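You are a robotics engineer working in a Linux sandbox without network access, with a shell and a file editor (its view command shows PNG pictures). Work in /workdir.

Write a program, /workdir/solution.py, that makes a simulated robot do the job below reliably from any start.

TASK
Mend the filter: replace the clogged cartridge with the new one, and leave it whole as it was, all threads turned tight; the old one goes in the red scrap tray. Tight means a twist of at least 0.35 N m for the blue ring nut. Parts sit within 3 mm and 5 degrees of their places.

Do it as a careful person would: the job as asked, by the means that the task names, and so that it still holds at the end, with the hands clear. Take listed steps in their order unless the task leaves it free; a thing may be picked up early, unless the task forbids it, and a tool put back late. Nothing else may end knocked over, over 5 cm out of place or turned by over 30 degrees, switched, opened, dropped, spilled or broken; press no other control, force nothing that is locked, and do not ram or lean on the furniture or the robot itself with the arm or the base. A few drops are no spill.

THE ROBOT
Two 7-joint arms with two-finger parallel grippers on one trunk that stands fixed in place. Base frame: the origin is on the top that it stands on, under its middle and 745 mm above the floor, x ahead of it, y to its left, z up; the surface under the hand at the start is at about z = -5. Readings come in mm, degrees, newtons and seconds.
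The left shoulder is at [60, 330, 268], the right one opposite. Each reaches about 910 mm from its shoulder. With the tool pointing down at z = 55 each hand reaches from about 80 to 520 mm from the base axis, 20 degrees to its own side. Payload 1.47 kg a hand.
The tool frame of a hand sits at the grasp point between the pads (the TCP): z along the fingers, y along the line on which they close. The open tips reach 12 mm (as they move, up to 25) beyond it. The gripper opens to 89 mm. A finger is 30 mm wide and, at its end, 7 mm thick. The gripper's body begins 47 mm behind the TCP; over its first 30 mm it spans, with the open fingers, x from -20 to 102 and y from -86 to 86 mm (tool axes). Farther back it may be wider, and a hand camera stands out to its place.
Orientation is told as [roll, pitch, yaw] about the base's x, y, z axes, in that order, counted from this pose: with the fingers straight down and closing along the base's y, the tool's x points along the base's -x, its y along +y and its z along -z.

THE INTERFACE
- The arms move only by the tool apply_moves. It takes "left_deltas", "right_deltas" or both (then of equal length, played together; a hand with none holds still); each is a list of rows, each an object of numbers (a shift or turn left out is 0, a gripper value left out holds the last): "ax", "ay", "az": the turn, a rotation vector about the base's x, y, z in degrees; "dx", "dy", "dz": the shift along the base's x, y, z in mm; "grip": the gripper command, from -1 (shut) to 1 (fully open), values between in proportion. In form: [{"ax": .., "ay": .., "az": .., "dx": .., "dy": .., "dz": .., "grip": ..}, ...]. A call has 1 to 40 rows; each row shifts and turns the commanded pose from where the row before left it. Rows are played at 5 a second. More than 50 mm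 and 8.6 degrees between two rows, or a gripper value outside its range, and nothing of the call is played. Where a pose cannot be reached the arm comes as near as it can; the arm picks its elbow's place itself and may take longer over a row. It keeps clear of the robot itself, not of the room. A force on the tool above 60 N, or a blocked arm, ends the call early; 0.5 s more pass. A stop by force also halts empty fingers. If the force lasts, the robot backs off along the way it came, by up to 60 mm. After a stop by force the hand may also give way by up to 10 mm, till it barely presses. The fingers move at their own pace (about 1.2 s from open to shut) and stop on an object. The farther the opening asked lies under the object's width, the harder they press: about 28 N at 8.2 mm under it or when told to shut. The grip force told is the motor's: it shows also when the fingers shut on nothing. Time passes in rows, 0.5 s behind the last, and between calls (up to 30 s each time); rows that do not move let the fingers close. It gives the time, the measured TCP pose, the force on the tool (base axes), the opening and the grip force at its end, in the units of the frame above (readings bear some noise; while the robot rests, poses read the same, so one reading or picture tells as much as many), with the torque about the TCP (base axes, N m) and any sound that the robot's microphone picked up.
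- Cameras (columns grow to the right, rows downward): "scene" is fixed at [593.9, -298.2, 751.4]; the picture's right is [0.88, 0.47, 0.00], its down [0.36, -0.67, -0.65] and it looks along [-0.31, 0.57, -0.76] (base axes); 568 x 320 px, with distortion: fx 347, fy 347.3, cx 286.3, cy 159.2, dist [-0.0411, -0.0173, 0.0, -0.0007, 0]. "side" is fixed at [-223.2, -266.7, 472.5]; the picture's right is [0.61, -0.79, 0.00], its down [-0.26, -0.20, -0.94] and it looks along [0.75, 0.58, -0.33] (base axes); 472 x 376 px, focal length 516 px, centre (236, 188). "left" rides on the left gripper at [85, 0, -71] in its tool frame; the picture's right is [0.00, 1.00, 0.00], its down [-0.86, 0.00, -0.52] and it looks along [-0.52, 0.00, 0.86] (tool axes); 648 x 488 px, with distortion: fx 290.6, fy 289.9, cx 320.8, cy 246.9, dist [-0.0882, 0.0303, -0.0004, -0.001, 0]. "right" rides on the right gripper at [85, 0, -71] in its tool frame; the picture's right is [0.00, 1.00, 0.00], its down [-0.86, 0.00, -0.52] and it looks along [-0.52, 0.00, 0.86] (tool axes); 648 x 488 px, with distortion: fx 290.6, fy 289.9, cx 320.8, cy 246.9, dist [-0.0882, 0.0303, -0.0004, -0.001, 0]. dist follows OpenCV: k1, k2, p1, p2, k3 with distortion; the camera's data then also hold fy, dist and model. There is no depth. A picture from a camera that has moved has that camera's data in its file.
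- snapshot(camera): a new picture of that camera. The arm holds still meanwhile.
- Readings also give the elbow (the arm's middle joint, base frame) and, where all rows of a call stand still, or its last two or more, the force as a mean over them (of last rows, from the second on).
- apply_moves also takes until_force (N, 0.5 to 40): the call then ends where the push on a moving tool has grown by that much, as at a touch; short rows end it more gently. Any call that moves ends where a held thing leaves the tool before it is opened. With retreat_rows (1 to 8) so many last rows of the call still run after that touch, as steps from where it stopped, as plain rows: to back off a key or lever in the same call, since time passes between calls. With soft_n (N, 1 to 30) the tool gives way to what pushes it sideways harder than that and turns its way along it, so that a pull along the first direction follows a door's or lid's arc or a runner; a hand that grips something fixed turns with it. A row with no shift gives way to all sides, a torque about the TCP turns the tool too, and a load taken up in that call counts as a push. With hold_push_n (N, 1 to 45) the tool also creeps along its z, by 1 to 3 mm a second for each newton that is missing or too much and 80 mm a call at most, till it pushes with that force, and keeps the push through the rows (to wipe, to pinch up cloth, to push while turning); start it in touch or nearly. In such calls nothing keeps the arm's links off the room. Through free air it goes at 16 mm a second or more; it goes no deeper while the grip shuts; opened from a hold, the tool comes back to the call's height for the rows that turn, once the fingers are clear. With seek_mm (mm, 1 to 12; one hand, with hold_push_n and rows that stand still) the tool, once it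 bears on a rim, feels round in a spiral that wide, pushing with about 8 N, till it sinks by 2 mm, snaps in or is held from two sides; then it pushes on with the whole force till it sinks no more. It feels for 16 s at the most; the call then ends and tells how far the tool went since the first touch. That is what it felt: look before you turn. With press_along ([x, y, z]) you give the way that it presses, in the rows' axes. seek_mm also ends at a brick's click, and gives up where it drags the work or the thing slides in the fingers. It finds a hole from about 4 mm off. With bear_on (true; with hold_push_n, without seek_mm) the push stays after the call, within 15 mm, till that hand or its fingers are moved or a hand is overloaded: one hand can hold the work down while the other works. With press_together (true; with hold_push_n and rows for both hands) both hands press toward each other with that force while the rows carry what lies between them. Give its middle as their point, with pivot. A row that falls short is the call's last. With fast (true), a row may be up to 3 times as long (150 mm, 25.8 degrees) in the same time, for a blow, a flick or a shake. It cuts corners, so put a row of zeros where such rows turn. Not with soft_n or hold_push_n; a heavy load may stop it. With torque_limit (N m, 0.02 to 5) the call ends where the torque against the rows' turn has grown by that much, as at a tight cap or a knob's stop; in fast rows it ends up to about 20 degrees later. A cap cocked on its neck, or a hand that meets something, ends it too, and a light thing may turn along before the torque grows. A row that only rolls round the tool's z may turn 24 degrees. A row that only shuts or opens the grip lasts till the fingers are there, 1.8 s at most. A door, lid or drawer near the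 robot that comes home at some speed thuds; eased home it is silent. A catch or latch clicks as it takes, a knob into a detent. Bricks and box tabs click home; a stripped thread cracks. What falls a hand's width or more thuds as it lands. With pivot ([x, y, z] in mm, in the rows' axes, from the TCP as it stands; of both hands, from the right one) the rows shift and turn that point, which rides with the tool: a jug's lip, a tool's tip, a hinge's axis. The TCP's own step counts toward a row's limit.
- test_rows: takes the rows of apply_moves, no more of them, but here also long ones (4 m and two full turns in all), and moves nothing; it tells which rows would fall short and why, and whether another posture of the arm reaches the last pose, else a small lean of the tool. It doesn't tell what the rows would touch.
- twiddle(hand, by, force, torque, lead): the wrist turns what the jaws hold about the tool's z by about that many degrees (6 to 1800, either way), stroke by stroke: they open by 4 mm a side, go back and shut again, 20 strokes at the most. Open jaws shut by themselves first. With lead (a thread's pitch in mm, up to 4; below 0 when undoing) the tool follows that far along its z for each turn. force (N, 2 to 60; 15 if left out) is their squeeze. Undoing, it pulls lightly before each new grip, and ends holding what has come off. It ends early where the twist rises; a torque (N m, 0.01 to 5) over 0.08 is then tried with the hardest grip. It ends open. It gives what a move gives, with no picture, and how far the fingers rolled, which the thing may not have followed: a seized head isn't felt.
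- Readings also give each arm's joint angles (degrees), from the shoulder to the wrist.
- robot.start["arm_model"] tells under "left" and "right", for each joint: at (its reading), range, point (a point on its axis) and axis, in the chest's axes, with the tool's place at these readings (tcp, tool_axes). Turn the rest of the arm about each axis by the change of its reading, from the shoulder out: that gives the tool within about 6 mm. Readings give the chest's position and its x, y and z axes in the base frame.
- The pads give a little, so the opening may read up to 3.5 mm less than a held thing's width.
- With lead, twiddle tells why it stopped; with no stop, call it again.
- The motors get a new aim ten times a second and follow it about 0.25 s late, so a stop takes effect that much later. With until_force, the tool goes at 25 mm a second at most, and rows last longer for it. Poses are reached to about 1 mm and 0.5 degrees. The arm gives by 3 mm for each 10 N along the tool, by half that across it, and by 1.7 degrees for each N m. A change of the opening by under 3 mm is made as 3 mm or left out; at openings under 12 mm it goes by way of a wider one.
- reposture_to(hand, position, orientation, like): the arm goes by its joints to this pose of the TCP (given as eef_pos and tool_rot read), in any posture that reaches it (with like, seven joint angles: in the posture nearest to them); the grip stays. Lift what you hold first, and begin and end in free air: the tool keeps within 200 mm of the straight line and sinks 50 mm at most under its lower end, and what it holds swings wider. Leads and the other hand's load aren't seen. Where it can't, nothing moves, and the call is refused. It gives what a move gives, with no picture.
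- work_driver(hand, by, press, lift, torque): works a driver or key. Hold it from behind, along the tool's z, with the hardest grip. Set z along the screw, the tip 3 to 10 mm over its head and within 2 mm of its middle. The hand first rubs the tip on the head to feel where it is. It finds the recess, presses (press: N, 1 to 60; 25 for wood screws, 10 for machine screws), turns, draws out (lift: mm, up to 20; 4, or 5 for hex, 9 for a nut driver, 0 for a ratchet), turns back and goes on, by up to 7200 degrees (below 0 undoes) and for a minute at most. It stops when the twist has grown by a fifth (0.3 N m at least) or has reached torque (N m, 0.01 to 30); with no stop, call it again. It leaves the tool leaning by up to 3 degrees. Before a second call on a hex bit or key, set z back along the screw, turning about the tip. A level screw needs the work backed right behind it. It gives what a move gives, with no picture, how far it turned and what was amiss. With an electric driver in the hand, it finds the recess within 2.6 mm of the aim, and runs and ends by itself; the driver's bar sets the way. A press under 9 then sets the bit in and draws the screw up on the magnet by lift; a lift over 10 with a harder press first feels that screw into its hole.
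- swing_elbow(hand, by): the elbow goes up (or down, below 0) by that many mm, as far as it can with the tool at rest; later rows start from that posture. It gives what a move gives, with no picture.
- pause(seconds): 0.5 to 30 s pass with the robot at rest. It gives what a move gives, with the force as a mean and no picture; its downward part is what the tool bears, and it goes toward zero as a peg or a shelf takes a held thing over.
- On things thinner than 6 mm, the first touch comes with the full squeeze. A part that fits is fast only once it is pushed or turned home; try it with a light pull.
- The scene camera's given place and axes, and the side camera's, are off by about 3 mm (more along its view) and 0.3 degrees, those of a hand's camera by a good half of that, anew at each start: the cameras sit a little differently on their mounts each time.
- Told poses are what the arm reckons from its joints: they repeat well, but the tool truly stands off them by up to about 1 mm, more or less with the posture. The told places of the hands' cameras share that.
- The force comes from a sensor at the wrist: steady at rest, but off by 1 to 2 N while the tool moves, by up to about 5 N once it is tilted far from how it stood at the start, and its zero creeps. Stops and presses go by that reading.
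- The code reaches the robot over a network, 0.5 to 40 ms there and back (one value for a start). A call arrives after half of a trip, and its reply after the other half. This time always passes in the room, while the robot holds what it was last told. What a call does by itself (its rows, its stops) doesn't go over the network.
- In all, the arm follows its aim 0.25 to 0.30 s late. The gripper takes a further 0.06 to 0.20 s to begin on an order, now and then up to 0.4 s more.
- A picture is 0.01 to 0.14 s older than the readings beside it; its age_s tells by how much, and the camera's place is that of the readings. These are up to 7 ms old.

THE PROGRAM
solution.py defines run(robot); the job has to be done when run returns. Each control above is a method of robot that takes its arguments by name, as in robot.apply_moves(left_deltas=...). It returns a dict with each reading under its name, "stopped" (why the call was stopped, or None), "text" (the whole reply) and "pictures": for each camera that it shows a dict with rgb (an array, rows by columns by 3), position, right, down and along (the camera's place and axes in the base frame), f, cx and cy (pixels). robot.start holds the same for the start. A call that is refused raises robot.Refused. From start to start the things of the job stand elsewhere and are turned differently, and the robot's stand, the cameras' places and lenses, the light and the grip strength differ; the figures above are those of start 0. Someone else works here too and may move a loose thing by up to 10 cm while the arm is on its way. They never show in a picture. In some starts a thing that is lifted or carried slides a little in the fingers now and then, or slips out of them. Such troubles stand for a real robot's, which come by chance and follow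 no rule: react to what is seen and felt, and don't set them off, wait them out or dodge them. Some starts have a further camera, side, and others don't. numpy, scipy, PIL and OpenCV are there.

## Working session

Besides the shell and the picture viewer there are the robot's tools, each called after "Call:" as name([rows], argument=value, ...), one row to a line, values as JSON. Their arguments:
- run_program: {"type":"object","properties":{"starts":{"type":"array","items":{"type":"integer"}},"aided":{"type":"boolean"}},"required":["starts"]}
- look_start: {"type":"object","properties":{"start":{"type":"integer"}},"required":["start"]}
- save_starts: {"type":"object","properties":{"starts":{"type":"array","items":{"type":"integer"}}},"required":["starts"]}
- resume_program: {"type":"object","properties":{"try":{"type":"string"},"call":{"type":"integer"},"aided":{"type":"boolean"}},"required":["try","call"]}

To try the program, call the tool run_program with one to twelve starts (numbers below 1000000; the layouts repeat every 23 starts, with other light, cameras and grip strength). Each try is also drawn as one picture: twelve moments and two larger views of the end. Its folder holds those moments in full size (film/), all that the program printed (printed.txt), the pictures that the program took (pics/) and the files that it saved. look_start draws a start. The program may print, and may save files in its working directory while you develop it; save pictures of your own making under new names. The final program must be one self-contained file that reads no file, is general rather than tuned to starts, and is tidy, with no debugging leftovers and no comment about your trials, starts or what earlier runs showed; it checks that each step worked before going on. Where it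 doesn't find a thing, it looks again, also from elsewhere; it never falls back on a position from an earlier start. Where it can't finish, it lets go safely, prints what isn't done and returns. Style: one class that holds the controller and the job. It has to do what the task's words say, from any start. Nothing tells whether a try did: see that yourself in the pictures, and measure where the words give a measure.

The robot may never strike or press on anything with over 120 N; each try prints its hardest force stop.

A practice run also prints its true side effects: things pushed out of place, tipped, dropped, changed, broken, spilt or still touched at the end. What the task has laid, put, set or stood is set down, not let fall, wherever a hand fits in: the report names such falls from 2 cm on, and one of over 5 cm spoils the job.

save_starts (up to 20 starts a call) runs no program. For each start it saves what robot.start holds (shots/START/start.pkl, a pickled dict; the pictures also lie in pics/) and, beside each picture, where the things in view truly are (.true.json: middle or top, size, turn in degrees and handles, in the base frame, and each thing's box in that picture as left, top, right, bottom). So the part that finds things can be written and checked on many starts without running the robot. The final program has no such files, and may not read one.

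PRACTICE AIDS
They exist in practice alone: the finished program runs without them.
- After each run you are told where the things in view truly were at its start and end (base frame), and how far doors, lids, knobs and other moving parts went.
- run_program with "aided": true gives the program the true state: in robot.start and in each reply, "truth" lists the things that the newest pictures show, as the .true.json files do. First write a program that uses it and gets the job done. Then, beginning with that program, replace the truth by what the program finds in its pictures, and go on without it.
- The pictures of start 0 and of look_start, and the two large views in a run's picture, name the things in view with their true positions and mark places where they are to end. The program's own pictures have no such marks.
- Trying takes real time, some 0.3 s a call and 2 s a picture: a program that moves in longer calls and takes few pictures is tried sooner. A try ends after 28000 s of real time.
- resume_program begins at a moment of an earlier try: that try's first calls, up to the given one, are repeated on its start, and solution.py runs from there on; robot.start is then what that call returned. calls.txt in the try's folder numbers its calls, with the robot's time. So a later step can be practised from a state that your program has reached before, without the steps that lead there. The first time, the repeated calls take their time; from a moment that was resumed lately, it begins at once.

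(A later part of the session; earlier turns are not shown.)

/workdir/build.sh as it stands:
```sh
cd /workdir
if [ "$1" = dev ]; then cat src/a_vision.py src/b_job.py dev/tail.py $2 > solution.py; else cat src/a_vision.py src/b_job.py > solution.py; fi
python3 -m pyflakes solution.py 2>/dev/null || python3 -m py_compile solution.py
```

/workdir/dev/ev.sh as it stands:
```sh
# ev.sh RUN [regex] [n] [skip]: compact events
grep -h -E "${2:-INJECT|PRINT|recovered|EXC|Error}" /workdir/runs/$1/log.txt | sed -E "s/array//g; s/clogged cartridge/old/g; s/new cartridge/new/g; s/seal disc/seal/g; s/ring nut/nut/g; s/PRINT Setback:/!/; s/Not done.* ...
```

Call:
run_program(starts=[34,35,36,37,38,39,40,41,42,43,44,45], aided=false)

```text
start 34: the program ran to its end; ended at 1106 s after 700 calls; force stops 0; side effects: none; picture: runs/023_start34/film.png
truly, at the start (base frame, mm): new cartridge middle [291.0, -105.0, 51.0], turned -137.0 degrees; white filter dome middle [397.0, 62.0, 125.0], turned -122.0 degrees; blue ring nut middle [397.0, 62.0, 108.0], turned -122.0 degrees; clogged cartridge middle [397.0, 62.0, 79.0], turned -122.0 degrees; filter scrap top [441.0, 282.0, -2.0], turned -106.0 degrees; limescale filter leaflet middle [568.0, -32.0, 127.0], turned -121.0 degrees; spares tray middle [291.0, -105.0, 2.0], turned -137.0 degrees; yellow t-shirt middle [380.0, -329.0, 30.0], its own corners (two of the hem, then the upper outer ends) [[314.0, -282.0, -4.0], [388.0, -307.0, -4.0], [342.0, -421.0, -4.0], [368.0, -235.0, -3.0]], the middle of its top edge [430.0, -423.0, -4.0], 17% lying open; limescale filter middle [397.0, 62.0, 51.0], turned -122.0 degrees; red scrap tray middle [441.0, 282.0, 9.0], turned -106.0 degrees
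truly, at the end (base frame, mm): new cartridge middle [349.0, 77.0, 79.0], turned 146.0 degrees; white filter dome middle [349.0, 76.0, 125.0], turned 140.0 degrees; blue ring nut middle [349.0, 77.0, 108.0], turned -27.0 degrees; clogged cartridge middle [443.0, 282.0, 51.0], turned -87.0 degrees; filter scrap top [441.0, 282.0, -2.0], turned -106.0 degrees; red scrap tray middle [441.0, 282.0, 9.0], turned -106.0 degrees; limescale filter middle [349.0, 77.0, 51.0], turned 138.0 degrees; limescale filter leaflet middle [568.0, -32.0, 127.0], turned -121.0 degrees; yellow t-shirt middle [380.0, -329.0, 30.0], its own corners (two of the hem, then the upper outer ends) [[314.0, -282.0, -4.0], [388.0, -307.0, -4.0], [342.0, -421.0, -4.0], [368.0, -235.0, -3.0]], the middle of its top edge [430.0, -423.0, -4.0], 17% lying open; teal beach shorts middle [776.0, 320.0, 28.0], its own corners (two of the hem, then the upper outer ends) [[743.0, 353.0, -4.0], [682.0, 239.0, -4.0], [771.0, 184.0, 0.0], [871.0, 296.0, -3.0]], the middle of its top edge [753.0, 245.0, -4.0], 18% lying open
Setback: the seal disc slipped out of the fingers
The filter is mended.

start 35: the program ran to its end; ended at 677 s after 380 calls; force stops 0; side effects: none; picture: runs/023_start35/film.png
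truly, at the start (base frame, mm): new cartridge middle [211.0, 96.0, 53.0], turned -154.0 degrees; white filter dome middle [362.0, 193.0, 129.0], turned -146.0 degrees; blue ring nut middle [362.0, 193.0, 111.0], turned -146.0 degrees; clogged cartridge middle [362.0, 193.0, 82.0], turned -146.0 degrees; filter scrap top [483.0, 359.0, 0.0], turned -159.0 degrees; limescale filter leaflet middle [443.0, 27.0, 129.0], turned -146.0 degrees; red scrap tray middle [483.0, 359.0, 10.0], turned -159.0 degrees; limescale filter middle [362.0, 193.0, 53.0], turned -146.0 degrees; spares tray middle [211.0, 96.0, 4.0], turned -154.0 degrees; yellow t-shirt middle [190.0, -158.0, 32.0], its own corners (two of the hem, then the upper outer ends) [[149.0, -89.0, -2.0], [206.0, -142.0, -2.0], [118.0, -227.0, -3.0], [216.0, -67.0, -1.0]], the middle of its top edge [198.0, -264.0, -2.0], 17% lying open
truly, at the end (base frame, mm): new cartridge middle [360.0, 194.0, 82.0], turned -124.0 degrees; white filter dome middle [359.0, 195.0, 129.0], turned -141.0 degrees; blue ring nut middle [359.0, 194.0, 111.0], turned -171.0 degrees; clogged cartridge middle [486.0, 358.0, 53.0], turned -118.0 degrees; filter scrap top [483.0, 359.0, 0.0], turned -159.0 degrees; red scrap tray middle [483.0, 359.0, 10.0], turned -159.0 degrees; limescale filter middle [359.0, 194.0, 53.0], turned -148.0 degrees; limescale filter leaflet middle [443.0, 27.0, 129.0], turned -146.0 degrees; teal beach shorts middle [813.0, 279.0, 30.0], its own corners (two of the hem, then the upper outer ends) [[796.0, 322.0, -2.0], [694.0, 242.0, -2.0], [754.0, 156.0, 2.0], [890.0, 218.0, -1.0]], the middle of its top edge [762.0, 219.0, -2.0], 18% lying open
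The filter is mended.

start 36: the program ran to its end; ended at 685 s after 394 calls; force stops 0; side effects: none; picture: runs/023_start36/film.png
truly, at the start (base frame, mm): new cartridge middle [327.0, 71.0, 59.0], turned -90.0 degrees; white filter dome middle [341.0, 227.0, 141.0], turned -90.0 degrees; blue ring nut middle [341.0, 227.0, 122.0], turned -90.0 degrees; clogged cartridge middle [341.0, 227.0, 90.0], turned -90.0 degrees; filter scrap top [265.0, 429.0, 1.0], turned -94.0 degrees; spares tray middle [327.0, 71.0, 6.0], turned -90.0 degrees; limescale filter leaflet middle [527.0, 253.0, 130.0], turned -92.0 degrees; teal beach shorts middle [522.0, 648.0, 31.0], its own corners (two of the hem, then the upper outer ends) [[477.0, 659.0, -1.0], [486.0, 529.0, -1.0], [591.0, 531.0, 3.0], [615.0, 679.0, 0.0]], the middle of its top edge [543.0, 573.0, -1.0], 18% lying open; red scrap tray middle [265.0, 429.0, 12.0], turned -94.0 degrees; limescale filter middle [341.0, 227.0, 59.0], turned -90.0 degrees; yellow t-shirt middle [537.0, -112.0, 33.0], its own corners (two of the hem, then the upper outer ends) [[457.0, -108.0, -1.0], [532.0, -89.0, -1.0], [555.0, -210.0, -1.0], [476.0, -40.0, 0.0]], the middle of its top edge [629.0, -164.0, -1.0], 17% lying open
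truly, at the end (base frame, mm): new cartridge middle [337.0, 227.0, 90.0], turned -66.0 degrees; white filter dome middle [336.0, 227.0, 141.0], turned -96.0 degrees; blue ring nut middle [337.0, 227.0, 122.0], turned 80.0 degrees; clogged cartridge middle [267.0, 428.0, 59.0], turned -42.0 degrees; filter scrap top [265.0, 429.0, 1.0], turned -94.0 degrees; red scrap tray middle [265.0, 429.0, 12.0], turned -94.0 degrees; limescale filter middle [337.0, 227.0, 59.0], turned -90.0 degrees; limescale filter leaflet middle [527.0, 253.0, 130.0], turned -92.0 degrees; teal beach shorts middle [522.0, 648.0, 31.0], its own corners (two of the hem, then the upper outer ends) [[477.0, 659.0, -1.0], [486.0, 529.0, -1.0], [591.0, 531.0, 3.0], [615.0, 679.0, 0.0]], the middle of its top edge [543.0, 573.0, -1.0], 18% lying open
The filter is mended.

start 37: the program ran to its end; ended at 1124 s after 730 calls; force stops 0; side effects: none; picture: runs/023_start37/film.png
truly, at the start (base frame, mm): new cartridge middle [280.0, 47.0, 46.0], turned -121.0 degrees; white filter dome middle [434.0, 124.0, 119.0], turned -148.0 degrees; blue ring nut middle [434.0, 124.0, 102.0], turned -148.0 degrees; clogged cartridge middle [434.0, 124.0, 74.0], turned -148.0 degrees; filter scrap top [537.0, 282.0, -4.0], turned -136.0 degrees; limescale filter leaflet middle [548.0, -27.0, 124.0], turned -149.0 degrees; limescale filter middle [434.0, 124.0, 46.0], turned -148.0 degrees; red scrap tray middle [537.0, 282.0, 7.0], turned -136.0 degrees; spares tray middle [280.0, 47.0, -1.0], turned -121.0 degrees
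truly, at the end (base frame, mm): new cartridge middle [388.0, 124.0, 78.0], turned 137.0 degrees; white filter dome middle [393.0, 124.0, 122.0], turned 86.0 degrees; blue ring nut middle [391.0, 124.0, 105.0], turned -111.0 degrees; clogged cartridge middle [537.0, 282.0, 46.0], turned -125.0 degrees; filter scrap top [537.0, 282.0, -4.0], turned -136.0 degrees; red scrap tray middle [537.0, 282.0, 7.0], turned -136.0 degrees; limescale filter middle [387.0, 125.0, 50.0], turned 87.0 degrees; limescale filter leaflet middle [548.0, -27.0, 124.0], turned -149.0 degrees; yellow t-shirt middle [249.0, -221.0, 27.0], its own corners (two of the hem, then the upper outer ends) [[210.0, -150.0, -7.0], [265.0, -205.0, -7.0], [174.0, -287.0, -7.0], [278.0, -131.0, -6.0]], the middle of its top edge [253.0, -327.0, -7.0], 17% lying open; teal beach shorts middle [888.0, 191.0, 25.0], its own corners (two of the hem, then the upper outer ends) [[873.0, 235.0, -7.0], [768.0, 159.0, -7.0], [824.0, 71.0, -3.0], [963.0, 128.0, -6.0]], the middle of its top edge [835.0, 134.0, -7.0], 18% lying open
Setback: the seal disc slipped out of the fingers
Setback: something is in the way of the left hand
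Setback: the ring nut bore no more than 0.48 N m
Setback: the ring nut bore no more than 0.42 N m
Setback: the ring nut bore no more than 0.36 N m
The filter is mended.

start 38: the program ran to its end; ended at 726 s after 428 calls; force stops 0; side effects: none; picture: runs/023_start38/film.png
truly, at the start (base frame, mm): new cartridge middle [120.0, 114.0, 55.0], turned -152.0 degrees; white filter dome middle [281.0, 226.0, 133.0], turned -138.0 degrees; blue ring nut middle [281.0, 226.0, 115.0], turned -138.0 degrees; clogged cartridge middle [281.0, 226.0, 85.0], turned -138.0 degrees; filter scrap top [397.0, 411.0, 1.0], turned -143.0 degrees; red scrap tray middle [397.0, 411.0, 12.0], turned -143.0 degrees; limescale filter leaflet middle [386.0, 77.0, 130.0], turned -139.0 degrees; limescale filter middle [281.0, 226.0, 55.0], turned -138.0 degrees; yellow t-shirt middle [155.0, -144.0, 33.0], its own corners (two of the hem, then the upper outer ends) [[105.0, -81.0, -1.0], [169.0, -125.0, -1.0], [93.0, -222.0, -1.0], [170.0, -50.0, 0.0]], the middle of its top edge [177.0, -248.0, -1.0], 17% lying open; spares tray middle [120.0, 114.0, 5.0], turned -152.0 degrees
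truly, at the end (base frame, mm): new cartridge middle [282.0, 227.0, 86.0], turned -65.0 degrees; white filter dome middle [282.0, 228.0, 133.0], turned -162.0 degrees; blue ring nut middle [281.0, 228.0, 115.0], turned 13.0 degrees; clogged cartridge middle [396.0, 411.0, 55.0], turned -93.0 degrees; filter scrap top [397.0, 411.0, 1.0], turned -143.0 degrees; red scrap tray middle [397.0, 411.0, 12.0], turned -143.0 degrees; limescale filter middle [281.0, 228.0, 55.0], turned -160.0 degrees; limescale filter leaflet middle [386.0, 77.0, 130.0], turned -139.0 degrees; teal beach shorts middle [718.0, 368.0, 31.0], its own corners (two of the hem, then the upper outer ends) [[696.0, 409.0, -1.0], [605.0, 316.0, -1.0], [675.0, 238.0, 3.0], [803.0, 318.0, 0.0]], the middle of its top edge [675.0, 302.0, -1.0], 18% lying open
The filter is mended.

start 39: the program ran to its end; ended at 505 s after 289 calls; force stops 0; side effects: none; picture: runs/023_start39/film.png
truly, at the start (base frame, mm): new cartridge middle [256.0, 8.0, 55.0], turned -98.0 degrees; white filter dome middle [304.0, 182.0, 138.0], turned -101.0 degrees; blue ring nut middle [304.0, 182.0, 119.0], turned -101.0 degrees; clogged cartridge middle [304.0, 182.0, 87.0], turned -101.0 degrees; filter scrap top [280.0, 387.0, -3.0], turned -99.0 degrees; limescale filter leaflet middle [493.0, 171.0, 125.0], turned -103.0 degrees; yellow t-shirt middle [432.0, -188.0, 28.0], its own corners (two of the hem, then the upper outer ends) [[354.0, -169.0, -6.0], [432.0, -164.0, -6.0], [431.0, -287.0, -6.0], [386.0, -105.0, -4.0]], the middle of its top edge [513.0, -256.0, -6.0], 17% lying open; teal beach shorts middle [562.0, 562.0, 26.0], its own corners (two of the hem, then the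 upper outer ends) [[519.0, 581.0, -6.0], [504.0, 452.0, -6.0], [607.0, 433.0, -2.0], [659.0, 574.0, -5.0]], the middle of its top edge [568.0, 484.0, -6.0], 18% lying open; limescale filter middle [304.0, 182.0, 55.0], turned -101.0 degrees; spares tray middle [256.0, 8.0, 1.0], turned -98.0 degrees; red scrap tray middle [280.0, 387.0, 7.0], turned -99.0 degrees
truly, at the end (base frame, mm): new cartridge middle [303.0, 183.0, 87.0], turned -70.0 degrees; black seal disc middle [303.0, 182.0, 127.0], turned -101.0 degrees; white filter dome middle [170.0, -110.0, 10.0], turned -175.0 degrees; blue ring nut middle [172.0, 125.0, 4.0], turned 19.0 degrees; clogged cartridge middle [279.0, 386.0, 55.0], turned -55.0 degrees; filter scrap top [280.0, 387.0, -3.0], turned -99.0 degrees; spares tray middle [256.0, 8.0, 1.0], turned -98.0 degrees; yellow t-shirt middle [432.0, -188.0, 28.0], its own corners (two of the hem, then the upper outer ends) [[354.0, -169.0, -6.0], [432.0, -164.0, -6.0], [431.0, -287.0, -6.0], [386.0, -105.0, -4.0]], the middle of its top edge [513.0, -256.0, -6.0], 17% lying open; limescale filter middle [304.0, 183.0, 55.0], turned -100.0 degrees; limescale filter leaflet middle [493.0, 171.0, 125.0], turned -103.0 degrees
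Setback: the left arm fell short
Setback: the left arm fell short
Setback: the left arm fell short
Setback: the left arm fell short
Setback: the left arm fell short
Setback: the left arm fell short
Setback: the left arm fell short
Setback: the left arm fell short
Setback: the left arm fell short
Setback: the left arm fell short
Setback: the left arm fell short
Setback: the left arm fell short
Setback: the left arm fell short
Setback: the left arm fell short
Setback: the left arm fell short
Setback: the left arm fell short
Setback: the left arm fell short
Setback: the left arm fell short
Setback: the left arm fell short
Setback: the left arm fell short
Setback: the left arm fell short
Setback: the left arm fell short
Setback: the left arm fell short
Setback: the left arm fell short
Setback: the left arm fell short
Not done: the dome is not seated; the ring nut is not seated; the ring nut is not tight

start 40: the program ran to its end; ended at 662 s after 381 calls; force stops 0; side effects: none; picture: runs/023_start40/film.png
truly, at the start (base frame, mm): new cartridge middle [255.0, -79.0, 54.0], turned -115.0 degrees; white filter dome middle [380.0, 43.0, 129.0], turned -127.0 degrees; blue ring nut middle [380.0, 43.0, 112.0], turned -127.0 degrees; clogged cartridge middle [380.0, 43.0, 82.0], turned -127.0 degrees; filter scrap top [446.0, 261.0, 2.0], turned -146.0 degrees; limescale filter leaflet middle [542.0, -31.0, 131.0], turned -129.0 degrees; limescale filter middle [380.0, 43.0, 54.0], turned -127.0 degrees; spares tray middle [255.0, -79.0, 6.0], turned -115.0 degrees; yellow t-shirt middle [329.0, -345.0, 33.0], its own corners (two of the hem, then the upper outer ends) [[268.0, -293.0, 0.0], [339.0, -324.0, -1.0], [283.0, -434.0, -1.0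], [325.0, -251.0, 1.0]], the middle of its top edge [371.0, -443.0, 0.0], 17% lying open; red scrap tray middle [446.0, 261.0, 13.0], turned -146.0 degrees
truly, at the end (base frame, mm): new cartridge middle [378.0, 45.0, 83.0], turned -106.0 degrees; white filter dome middle [378.0, 45.0, 129.0], turned -142.0 degrees; blue ring nut middle [379.0, 45.0, 111.0], turned 149.0 degrees; clogged cartridge middle [447.0, 260.0, 54.0], turned -93.0 degrees; filter scrap top [447.0, 261.0, 2.0], turned -146.0 degrees; red scrap tray middle [447.0, 261.0, 13.0], turned -146.0 degrees; limescale filter middle [379.0, 45.0, 54.0], turned -129.0 degrees; limescale filter leaflet middle [542.0, -31.0, 131.0], turned -129.0 degrees; yellow t-shirt middle [329.0, -345.0, 33.0], its own corners (two of the hem, then the upper outer ends) [[268.0, -293.0, 0.0], [339.0, -324.0, -1.0], [283.0, -434.0, -1.0], [325.0, -251.0, 1.0]], the middle of its top edge [371.0, -443.0, 0.0], 17% lying open; teal beach shorts middle [780.0, 267.0, 32.0], its own corners (two of the hem, then the upper outer ends) [[750.0, 303.0, 0.0], [679.0, 195.0, -1.0], [763.0, 132.0, 4.0], [873.0, 235.0, 0.0]], the middle of its top edge [751.0, 195.0, 0.0], 18% lying open
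The filter is mended.

start 41: the program ran to its end; ended at 939 s after 621 calls; force stops 0; side effects: none; picture: runs/023_start41/film.png
truly, at the start (base frame, mm): new cartridge middle [267.0, 19.0, 56.0], turned -151.0 degrees; white filter dome middle [428.0, 122.0, 133.0], turned -146.0 degrees; blue ring nut middle [428.0, 122.0, 115.0], turned -146.0 degrees; clogged cartridge middle [428.0, 122.0, 85.0], turned -146.0 degrees; filter scrap top [561.0, 283.0, 2.0], turned -126.0 degrees; limescale filter leaflet middle [570.0, 2.0, 131.0], turned -146.0 degrees; spares tray middle [267.0, 19.0, 6.0], turned -151.0 degrees; limescale filter middle [428.0, 122.0, 56.0], turned -146.0 degrees; yellow t-shirt middle [256.0, -230.0, 34.0], its own corners (two of the hem, then the upper outer ends) [[214.0, -161.0, 0.0], [272.0, -213.0, 0.0], [184.0, -299.0, -1.0], [282.0, -139.0, 1.0]], the middle of its top edge [263.0, -335.0, 0.0], 17% lying open
truly, at the end (base frame, mm): new cartridge middle [394.0, 126.0, 85.0], turned 94.0 degrees; white filter dome middle [395.0, 127.0, 133.0], turned 81.0 degrees; blue ring nut middle [394.0, 126.0, 115.0], turned 27.0 degrees; clogged cartridge middle [559.0, 282.0, 56.0], turned -126.0 degrees; filter scrap top [561.0, 283.0, 2.0], turned -126.0 degrees; red scrap tray middle [561.0, 283.0, 13.0], turned -126.0 degrees; limescale filter leaflet middle [571.0, 1.0, 131.0], turned -145.0 degrees; limescale filter middle [394.0, 126.0, 56.0], turned 73.0 degrees; teal beach shorts middle [879.0, 206.0, 32.0], its own corners (two of the hem, then the upper outer ends) [[862.0, 249.0, 0.0], [760.0, 169.0, 0.0], [820.0, 83.0, 4.0], [957.0, 145.0, 0.0]], the middle of its top edge [828.0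, 147.0, 0.0], 18% lying open; yellow t-shirt middle [256.0, -230.0, 34.0], its own corners (two of the hem, then the upper outer ends) [[214.0, -161.0, 0.0], [272.0, -213.0, 0.0], [184.0, -299.0, -1.0], [282.0, -139.0, 1.0]], the middle of its top edge [263.0, -335.0, 0.0], 17% lying open
Setback: the ring nut bore no more than 0.45 N m
The filter is mended.

start 42: the program ran to its end; ended at 658 s after 380 calls; force stops 0; side effects: none; picture: runs/023_start42/film.png
truly, at the start (base frame, mm): new cartridge middle [358.0, 21.0, 58.0], turned -86.0 degrees; white filter dome middle [383.0, 180.0, 139.0], turned -97.0 degrees; blue ring nut middle [383.0, 180.0, 120.0], turned -97.0 degrees; clogged cartridge middle [383.0, 180.0, 89.0], turned -97.0 degrees; filter scrap top [328.0, 393.0, 2.0], turned -83.0 degrees; red scrap tray middle [328.0, 393.0, 13.0], turned -83.0 degrees; limescale filter leaflet middle [566.0, 153.0, 131.0], turned -94.0 degrees; limescale filter middle [383.0, 180.0, 58.0], turned -97.0 degrees; spares tray middle [358.0, 21.0, 6.0], turned -86.0 degrees; yellow t-shirt middle [533.0, -182.0, 33.0], its own corners (two of the hem, then the upper outer ends) [[454.0, -167.0, 0.0], [531.0, -158.0, -1.0], [537.0, -281.0, -1.0], [482.0, -102.0, 1.0]], the middle of its top edge [617.0, -246.0, -1.0], 17% lying open; teal beach shorts middle [619.0, 574.0, 31.0], its own corners (two of the hem, then the upper outer ends) [[575.0, 590.0, -1.0], [567.0, 461.0, -1.0], [671.0, 448.0, 4.0], [715.0, 592.0, 0.0]], the middle of its top edge [629.0, 497.0, -1.0], 18% lying open
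truly, at the end (base frame, mm): new cartridge middle [383.0, 180.0, 89.0], turned -69.0 degrees; white filter dome middle [384.0, 180.0, 139.0], turned -104.0 degrees; blue ring nut middle [383.0, 180.0, 120.0], turned 108.0 degrees; clogged cartridge middle [329.0, 397.0, 58.0], turned -62.0 degrees; filter scrap top [328.0, 393.0, 2.0], turned -83.0 degrees; red scrap tray middle [328.0, 393.0, 13.0], turned -83.0 degrees; limescale filter middle [383.0, 180.0, 58.0], turned -98.0 degrees; limescale filter leaflet middle [566.0, 153.0, 131.0], turned -94.0 degrees; teal beach shorts middle [619.0, 574.0, 31.0], its own corners (two of the hem, then the upper outer ends) [[575.0, 590.0, -1.0], [567.0, 461.0, -1.0], [671.0, 448.0, 4.0], [715.0, 592.0, 0.0]], the middle of its top edge [629.0, 497.0, -1.0], 18% lying open
The filter is mended.

start 43: the program ran to its end; ended at 786 s after 466 calls; force stops 1, the hardest at 60 N; side effects: none; picture: runs/023_start43/film.png
truly, at the start (base frame, mm): new cartridge middle [276.0, -59.0, 52.0], turned -136.0 degrees; white filter dome middle [377.0, 62.0, 127.0], turned -121.0 degrees; blue ring nut middle [377.0, 62.0, 110.0], turned -121.0 degrees; clogged cartridge middle [377.0, 62.0, 81.0], turned -121.0 degrees; filter scrap top [408.0, 271.0, 1.0], turned -129.0 degrees; limescale filter leaflet middle [534.0, -12.0, 130.0], turned -123.0 degrees; red scrap tray middle [408.0, 271.0, 11.0], turned -129.0 degrees; spares tray middle [276.0, -59.0, 4.0], turned -136.0 degrees; limescale filter middle [377.0, 62.0, 52.0], turned -121.0 degrees; yellow t-shirt middle [368.0, -329.0, 32.0], its own corners (two of the hem, then the upper outer ends) [[302.0, -284.0, -1.0], [376.0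, -307.0, -2.0], [332.0, -422.0, -2.0], [354.0, -235.0, 0.0]], the middle of its top edge [420.0, -421.0, -2.0], 17% lying open
truly, at the end (base frame, mm): new cartridge middle [376.0, 66.0, 81.0], turned -121.0 degrees; white filter dome middle [375.0, 66.0, 127.0], turned -125.0 degrees; blue ring nut middle [376.0, 66.0, 109.0], turned 95.0 degrees; clogged cartridge middle [406.0, 271.0, 52.0], turned -89.0 degrees; filter scrap top [409.0, 271.0, 1.0], turned -129.0 degrees; red scrap tray middle [409.0, 271.0, 11.0], turned -129.0 degrees; limescale filter middle [376.0, 66.0, 52.0], turned -125.0 degrees; limescale filter leaflet middle [534.0, -12.0, 130.0], turned -123.0 degrees; yellow t-shirt middle [368.0, -329.0, 32.0], its own corners (two of the hem, then the upper outer ends) [[302.0, -284.0, -1.0], [376.0, -307.0, -2.0], [332.0, -422.0, -2.0], [354.0, -235.0, 0.0]], the middle of its top edge [420.0, -421.0, -2.0], 17% lying open; teal beach shorts middle [751.0, 329.0, 30.0], its own corners (two of the hem, then the upper outer ends) [[717.0, 361.0, -2.0], [658.0, 246.0, -2.0], [748.0, 192.0, 3.0], [847.0, 306.0, -1.0]], the middle of its top edge [730.0, 253.0, -2.0], 18% lying open
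Setback: the left arm was stopped in row 4 (left hand): the force on the tool passed its limit at 60 N (the readings are from after the stop); the commanded pose is now the measured one
Setback: the fingers missed the ring nut
The filter is mended.

start 44: the program ran to its end; ended at 686 s after 401 calls; force stops 0; side effects: none; picture: runs/023_start44/film.png
truly, at the start (base frame, mm): new cartridge middle [280.0, 10.0, 63.0], turned -135.0 degrees; white filter dome middle [431.0, 104.0, 148.0], turned -146.0 degrees; blue ring nut middle [431.0, 104.0, 128.0], turned -146.0 degrees; clogged cartridge middle [431.0, 104.0, 95.0], turned -146.0 degrees; filter scrap top [571.0, 274.0, 3.0], turned -160.0 degrees; limescale filter leaflet middle [558.0, -35.0, 132.0], turned -144.0 degrees; limescale filter middle [431.0, 104.0, 63.0], turned -146.0 degrees; spares tray middle [280.0, 10.0, 8.0], turned -135.0 degrees; yellow t-shirt middle [260.0, -248.0, 34.0], its own corners (two of the hem, then the upper outer ends) [[218.0, -179.0, 1.0], [276.0, -231.0, 0.0], [188.0, -317.0, 0.0], [286.0, -157.0, 2.0]], the middle of its top edge [268.0, -353.0, 0.0], 17% lying open; red scrap tray middle [571.0, 274.0, 14.0], turned -160.0 degrees
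truly, at the end (base frame, mm): new cartridge middle [429.0, 103.0, 95.0], turned -113.0 degrees; white filter dome middle [430.0, 103.0, 148.0], turned -152.0 degrees; blue ring nut middle [429.0, 103.0, 128.0], turned 35.0 degrees; clogged cartridge middle [571.0, 275.0, 62.0], turned -120.0 degrees; filter scrap top [572.0, 274.0, 3.0], turned -160.0 degrees; red scrap tray middle [572.0, 274.0, 14.0], turned -160.0 degrees; limescale filter middle [429.0, 103.0, 63.0], turned -145.0 degrees; limescale filter leaflet middle [558.0, -35.0, 132.0], turned -144.0 degrees; yellow t-shirt middle [260.0, -248.0, 34.0], its own corners (two of the hem, then the upper outer ends) [[218.0, -179.0, 1.0], [276.0, -231.0, 0.0], [188.0, -317.0, 0.0], [286.0, -157.0, 2.0]], the middle of its top edge [268.0, -353.0, 0.0], 17% lying open; teal beach shorts middle [882.0, 190.0, 32.0], its own corners (two of the hem, then the upper outer ends) [[866.0, 233.0, 0.0], [764.0, 153.0, 0.0], [823.0, 67.0, 5.0], [960.0, 129.0, 1.0]], the middle of its top edge [832.0, 130.0, 0.0], 18% lying open
Setback: the seal disc slipped out of the fingers
The filter is mended.

start 45: the program ran to its end; ended at 732 s after 431 calls; force stops 0; side effects: none; picture: runs/023_start45/film.png
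truly, at the start (base frame, mm): new cartridge middle [147.0, 147.0, 56.0], turned -129.0 degrees; white filter dome middle [286.0, 242.0, 138.0], turned -137.0 degrees; blue ring nut middle [286.0, 242.0, 119.0], turned -137.0 degrees; clogged cartridge middle [286.0, 242.0, 87.0], turned -137.0 degrees; filter scrap top [379.0, 401.0, -1.0], turned -135.0 degrees; limescale filter leaflet middle [423.0, 117.0, 128.0], turned -133.0 degrees; red scrap tray middle [379.0, 401.0, 9.0], turned -135.0 degrees; limescale filter middle [286.0, 242.0, 56.0], turned -137.0 degrees; yellow t-shirt middle [168.0, -131.0, 30.0], its own corners (two of the hem, then the upper outer ends) [[117.0, -69.0, -3.0], [182.0, -112.0, -4.0], [108.0, -210.0, -4.0], [181.0, -37.0, -2.0]], the middle of its top edge [192.0, -234.0, -3.0], 17% lying open
truly, at the end (base frame, mm): new cartridge middle [281.0, 245.0, 87.0], turned -109.0 degrees; white filter dome middle [281.0, 245.0, 138.0], turned 145.0 degrees; blue ring nut middle [280.0, 245.0, 119.0], turned 152.0 degrees; clogged cartridge middle [381.0, 402.0, 56.0], turned -103.0 degrees; filter scrap top [379.0, 401.0, -1.0], turned -135.0 degrees; red scrap tray middle [379.0, 401.0, 9.0], turned -135.0 degrees; limescale filter middle [280.0, 245.0, 56.0], turned -160.0 degrees; limescale filter leaflet middle [423.0, 117.0, 128.0], turned -133.0 degrees; teal beach shorts middle [719.0, 394.0, 29.0], its own corners (two of the hem, then the upper outer ends) [[696.0, 434.0, -3.0], [607.0, 340.0, -4.0], [678.0, 264.0, 1.0], [804.0, 346.0, -3.0]], the middle of its top edge [677.0, 328.0, -3.0], 18% lying open
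The filter is mended.
```

```bash
cd /workdir
./build.sh dev
```

```text
(no output)
```

Call:
run_program(starts=[34,37,39,41,43], aided=true)

```text
start 34: the program ran to its end; ended at 1312 s after 813 calls; force stops 0; side effects: lime filter was pushed out of place; picture: runs/024_start34/film.png
truly, at the start (base frame, mm): new cartridge middle [291.0, -105.0, 51.0], turned -137.0 degrees; white filter dome middle [397.0, 62.0, 125.0], turned -122.0 degrees; blue ring nut middle [397.0, 62.0, 108.0], turned -122.0 degrees; clogged cartridge middle [397.0, 62.0, 79.0], turned -122.0 degrees; filter scrap top [441.0, 282.0, -2.0], turned -106.0 degrees; limescale filter leaflet middle [568.0, -32.0, 127.0], turned -121.0 degrees; spares tray middle [291.0, -105.0, 2.0], turned -137.0 degrees; yellow t-shirt middle [380.0, -329.0, 30.0], its own corners (two of the hem, then the upper outer ends) [[314.0, -282.0, -4.0], [388.0, -307.0, -4.0], [342.0, -421.0, -4.0], [368.0, -235.0, -3.0]], the middle of its top edge [430.0, -423.0, -4.0], 17% lying open; limescale filter middle [397.0, 62.0, 51.0], turned -122.0 degrees; red scrap tray middle [441.0, 282.0, 9.0], turned -106.0 degrees
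truly, at the end (base frame, mm): new cartridge middle [329.0, 96.0, 79.0], turned 138.0 degrees; white filter dome middle [329.0, 97.0, 125.0], turned 131.0 degrees; blue ring nut middle [329.0, 96.0, 108.0], turned -31.0 degrees; clogged cartridge middle [440.0, 282.0, 51.0], turned -90.0 degrees; filter scrap top [441.0, 282.0, -2.0], turned -106.0 degrees; red scrap tray middle [441.0, 282.0, 9.0], turned -106.0 degrees; limescale filter middle [329.0, 96.0, 51.0], turned 130.0 degrees; limescale filter leaflet middle [568.0, -32.0, 127.0], turned -121.0 degrees; yellow t-shirt middle [380.0, -329.0, 30.0], its own corners (two of the hem, then the upper outer ends) [[314.0, -282.0, -4.0], [388.0, -307.0, -4.0], [342.0, -421.0, -4.0], [368.0, -235.0, -3.0]], the middle of its top edge [430.0, -423.0, -4.0], 17% lying open; teal beach shorts middle [776.0, 320.0, 28.0], its own corners (two of the hem, then the upper outer ends) [[743.0, 353.0, -4.0], [682.0, 239.0, -4.0], [771.0, 184.0, 0.0], [871.0, 296.0, -3.0]], the middle of its top edge [753.0, 245.0, -4.0], 18% lying open
Setback: the ring nut bore no more than 0.20 N m
The filter is mended.

start 37: the program ran to its end; ended at 718 s after 396 calls; force stops 0; side effects: none; picture: runs/024_start37/film.png
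truly, at the start (base frame, mm): new cartridge middle [280.0, 47.0, 46.0], turned -121.0 degrees; white filter dome middle [434.0, 124.0, 119.0], turned -148.0 degrees; blue ring nut middle [434.0, 124.0, 102.0], turned -148.0 degrees; clogged cartridge middle [434.0, 124.0, 74.0], turned -148.0 degrees; filter scrap top [537.0, 282.0, -4.0], turned -136.0 degrees; limescale filter leaflet middle [548.0, -27.0, 124.0], turned -149.0 degrees; limescale filter middle [434.0, 124.0, 46.0], turned -148.0 degrees; red scrap tray middle [537.0, 282.0, 7.0], turned -136.0 degrees; spares tray middle [280.0, 47.0, -1.0], turned -121.0 degrees
truly, at the end (base frame, mm): new cartridge middle [432.0, 124.0, 74.0], turned -102.0 degrees; white filter dome middle [431.0, 125.0, 119.0], turned -151.0 degrees; blue ring nut middle [431.0, 125.0, 102.0], turned -89.0 degrees; clogged cartridge middle [535.0, 286.0, 46.0], turned -129.0 degrees; filter scrap top [537.0, 282.0, -4.0], turned -136.0 degrees; red scrap tray middle [537.0, 282.0, 7.0], turned -136.0 degrees; limescale filter middle [431.0, 125.0, 46.0], turned -152.0 degrees; limescale filter leaflet middle [548.0, -27.0, 124.0], turned -149.0 degrees; yellow t-shirt middle [249.0, -221.0, 27.0], its own corners (two of the hem, then the upper outer ends) [[210.0, -150.0, -7.0], [265.0, -205.0, -7.0], [174.0, -287.0, -7.0], [278.0, -131.0, -6.0]], the middle of its top edge [253.0, -327.0, -7.0], 17% lying open
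The filter is mended.

start 39: the program ran to its end; ended at 697 s after 388 calls; force stops 0; side effects: none; picture: runs/024_start39/film.png
truly, at the start (base frame, mm): new cartridge middle [256.0, 8.0, 55.0], turned -98.0 degrees; white filter dome middle [304.0, 182.0, 138.0], turned -101.0 degrees; blue ring nut middle [304.0, 182.0, 119.0], turned -101.0 degrees; clogged cartridge middle [304.0, 182.0, 87.0], turned -101.0 degrees; filter scrap top [280.0, 387.0, -3.0], turned -99.0 degrees; limescale filter leaflet middle [493.0, 171.0, 125.0], turned -103.0 degrees; yellow t-shirt middle [432.0, -188.0, 28.0], its own corners (two of the hem, then the upper outer ends) [[354.0, -169.0, -6.0], [432.0, -164.0, -6.0], [431.0, -287.0, -6.0], [386.0, -105.0, -4.0]], the middle of its top edge [513.0, -256.0, -6.0], 17% lying open; teal beach shorts middle [562.0, 562.0, 26.0], its own corners (two of the hem, then the upper outer ends) [[519.0, 581.0, -6.0], [504.0, 452.0, -6.0], [607.0, 433.0, -2.0], [659.0, 574.0, -5.0]], the middle of its top edge [568.0, 484.0, -6.0], 18% lying open; limescale filter middle [304.0, 182.0, 55.0], turned -101.0 degrees; spares tray middle [256.0, 8.0, 1.0], turned -98.0 degrees; red scrap tray middle [280.0, 387.0, 7.0], turned -99.0 degrees
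truly, at the end (base frame, mm): new cartridge middle [301.0, 184.0, 86.0], turned -70.0 degrees; white filter dome middle [301.0, 184.0, 138.0], turned -162.0 degrees; blue ring nut middle [302.0, 183.0, 119.0], turned 46.0 degrees; clogged cartridge middle [279.0, 388.0, 55.0], turned -55.0 degrees; filter scrap top [280.0, 387.0, -3.0], turned -99.0 degrees; red scrap tray middle [280.0, 387.0, 7.0], turned -99.0 degrees; limescale filter middle [302.0, 183.0, 55.0], turned -100.0 degrees; limescale filter leaflet middle [493.0, 171.0, 125.0], turned -103.0 degrees; teal beach shorts middle [562.0, 562.0, 26.0], its own corners (two of the hem, then the upper outer ends) [[519.0, 581.0, -6.0], [504.0, 452.0, -6.0], [607.0, 433.0, -2.0], [659.0, 574.0, -5.0]], the middle of its top edge [568.0, 484.0, -6.0], 18% lying open
Setback: the fingers missed the seal disc
The filter is mended.

start 41: the program ran to its end; ended at 678 s after 394 calls; force stops 0; side effects: none; picture: runs/024_start41/film.png
truly, at the start (base frame, mm): new cartridge middle [267.0, 19.0, 56.0], turned -151.0 degrees; white filter dome middle [428.0, 122.0, 133.0], turned -146.0 degrees; blue ring nut middle [428.0, 122.0, 115.0], turned -146.0 degrees; clogged cartridge middle [428.0, 122.0, 85.0], turned -146.0 degrees; filter scrap top [561.0, 283.0, 2.0], turned -126.0 degrees; limescale filter leaflet middle [570.0, 2.0, 131.0], turned -146.0 degrees; spares tray middle [267.0, 19.0, 6.0], turned -151.0 degrees; limescale filter middle [428.0, 122.0, 56.0], turned -146.0 degrees; yellow t-shirt middle [256.0, -230.0, 34.0], its own corners (two of the hem, then the upper outer ends) [[214.0, -161.0, 0.0], [272.0, -213.0, 0.0], [184.0, -299.0, -1.0], [282.0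, -139.0, 1.0]], the middle of its top edge [263.0, -335.0, 0.0], 17% lying open
truly, at the end (base frame, mm): new cartridge middle [424.0, 123.0, 85.0], turned -133.0 degrees; white filter dome middle [424.0, 123.0, 133.0], turned -174.0 degrees; blue ring nut middle [423.0, 123.0, 115.0], turned 151.0 degrees; clogged cartridge middle [560.0, 284.0, 56.0], turned -124.0 degrees; filter scrap top [561.0, 283.0, 2.0], turned -126.0 degrees; red scrap tray middle [561.0, 283.0, 13.0], turned -126.0 degrees; limescale filter leaflet middle [570.0, 2.0, 131.0], turned -146.0 degrees; limescale filter middle [423.0, 123.0, 56.0], turned -154.0 degrees; teal beach shorts middle [879.0, 206.0, 32.0], its own corners (two of the hem, then the upper outer ends) [[862.0, 249.0, 0.0], [760.0, 169.0, 0.0], [820.0, 83.0, 4.0], [957.0, 145.0, 0.0]], the middle of its top edge [828.0, 147.0, 0.0], 18% lying open; yellow t-shirt middle [256.0, -230.0, 34.0], its own corners (two of the hem, then the upper outer ends) [[214.0, -161.0, 0.0], [272.0, -213.0, 0.0], [184.0, -299.0, -1.0], [282.0, -139.0, 1.0]], the middle of its top edge [263.0, -335.0, 0.0], 17% lying open
The filter is mended.

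start 43: the program ran to its end; ended at 684 s after 398 calls; force stops 0; side effects: none; picture: runs/024_start43/film.png
truly, at the start (base frame, mm): new cartridge middle [276.0, -59.0, 52.0], turned -136.0 degrees; white filter dome middle [377.0, 62.0, 127.0], turned -121.0 degrees; blue ring nut middle [377.0, 62.0, 110.0], turned -121.0 degrees; clogged cartridge middle [377.0, 62.0, 81.0], turned -121.0 degrees; filter scrap top [408.0, 271.0, 1.0], turned -129.0 degrees; limescale filter leaflet middle [534.0, -12.0, 130.0], turned -123.0 degrees; red scrap tray middle [408.0, 271.0, 11.0], turned -129.0 degrees; spares tray middle [276.0, -59.0, 4.0], turned -136.0 degrees; limescale filter middle [377.0, 62.0, 52.0], turned -121.0 degrees; yellow t-shirt middle [368.0, -329.0, 32.0], its own corners (two of the hem, then the upper outer ends) [[302.0, -284.0, -1.0], [376.0, -307.0, -2.0], [332.0, -422.0, -2.0], [354.0, -235.0, 0.0]], the middle of its top edge [420.0, -421.0, -2.0], 17% lying open
truly, at the end (base frame, mm): new cartridge middle [375.0, 62.0, 81.0], turned -118.0 degrees; white filter dome middle [374.0, 62.0, 127.0], turned -125.0 degrees; blue ring nut middle [375.0, 62.0, 109.0], turned 17.0 degrees; clogged cartridge middle [407.0, 270.0, 52.0], turned -90.0 degrees; filter scrap top [408.0, 270.0, 1.0], turned -129.0 degrees; red scrap tray middle [408.0, 270.0, 11.0], turned -129.0 degrees; limescale filter middle [375.0, 62.0, 52.0], turned -124.0 degrees; limescale filter leaflet middle [534.0, -12.0, 130.0], turned -123.0 degrees; yellow t-shirt middle [368.0, -329.0, 32.0], its own corners (two of the hem, then the upper outer ends) [[302.0, -284.0, -1.0], [376.0, -307.0, -2.0], [332.0, -422.0, -2.0],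 [354.0, -235.0, 0.0]], the middle of its top edge [420.0, -421.0, -2.0], 17% lying open; teal beach shorts middle [751.0, 329.0, 30.0], its own corners (two of the hem, then the upper outer ends) [[717.0, 361.0, -2.0], [658.0, 246.0, -2.0], [748.0, 192.0, 3.0], [847.0, 306.0, -1.0]], the middle of its top edge [730.0, 253.0, -2.0], 18% lying open
The filter is mended.
```

```bash
cd /workdir && ls runs/023_start39 runs/023_start39/pics | head -20; sed -n 200,206p runs/023_start39/calls.txt | cut -c1-300; bash dev/ev.sh 024_start34 'PRINT|borne|tighten [0-9]|true limescale filter \[|^==' 60 | cut -c1-110
```

```text
runs/023_start39:
calls.txt
film
film.png
pics
printed.txt
solution.py

runs/023_start39/pics:
000_left.json
000_left.png
000_right.json
000_right.png
000_scene.json
000_scene.png
000_side.json
000_side.png
008_left.json
008_left.png
011_left.json
200 365.0 s apply_moves
201 373.5 s apply_moves
202 376.2 s apply_moves
203 377.5 s apply_moves
204 378.9 s apply_moves
205 380.2 s apply_moves
206 381.8 s apply_moves
== load mounted False astray []
true limescale filter [397 62 -5 106 -122 0]
== load mounted [ring 0.0 dome 0.0 seal 0.0 clog 0.0] astray []
== load nut mounted [dome 0.0 seal 0.0 clog 0.0] astray []
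true limescale filter [396 63 -5 106 -122 0]
== load mounted [dome 0.0 seal 0.0 clog 0.0] astray []
== load dome mounted [seal 0.0 clog 0.0] astray []
== load mounted [seal 0.0 clog 0.0] astray []
== load seal old mounted [] astray []
== load seal mounted [] astray []
== load mounted [] astray []
2 == load old mounted [] astray []
== load mounted [] astray []
== load new mounted [] astray []
== load mounted [new -0.1] astray []
== load seal mounted [new -0.7] astray []
== load mounted [seal -0.2 new -0.7] astray []
== load dome mounted [seal 0.1 new -0.7] astray []
== load mounted [dome -0.2 seal 0.1 new -0.7] astray []
== load nut mounted [dome 0.1 seal 0.1 new -0.7] astray []
tighten 6.57
borne 0.22
borne 0.28
borne 0.12
borne 0.07
borne 0.26
borne 0.12
borne 0.2
! the nut bore no more than 0.20 N m
== load mounted [ring 6.6 dome 0.1 seal 0.1 new -0.7] astray []
true limescale filter [338 94 -5 106 152 0]
borne 0.74
== load mounted [ring -0.0 dome 0.1 seal 0.1 new -0.7] astray []
true limescale filter [329 96 -5 106 130 0]
PRINT The filter is mended.
```

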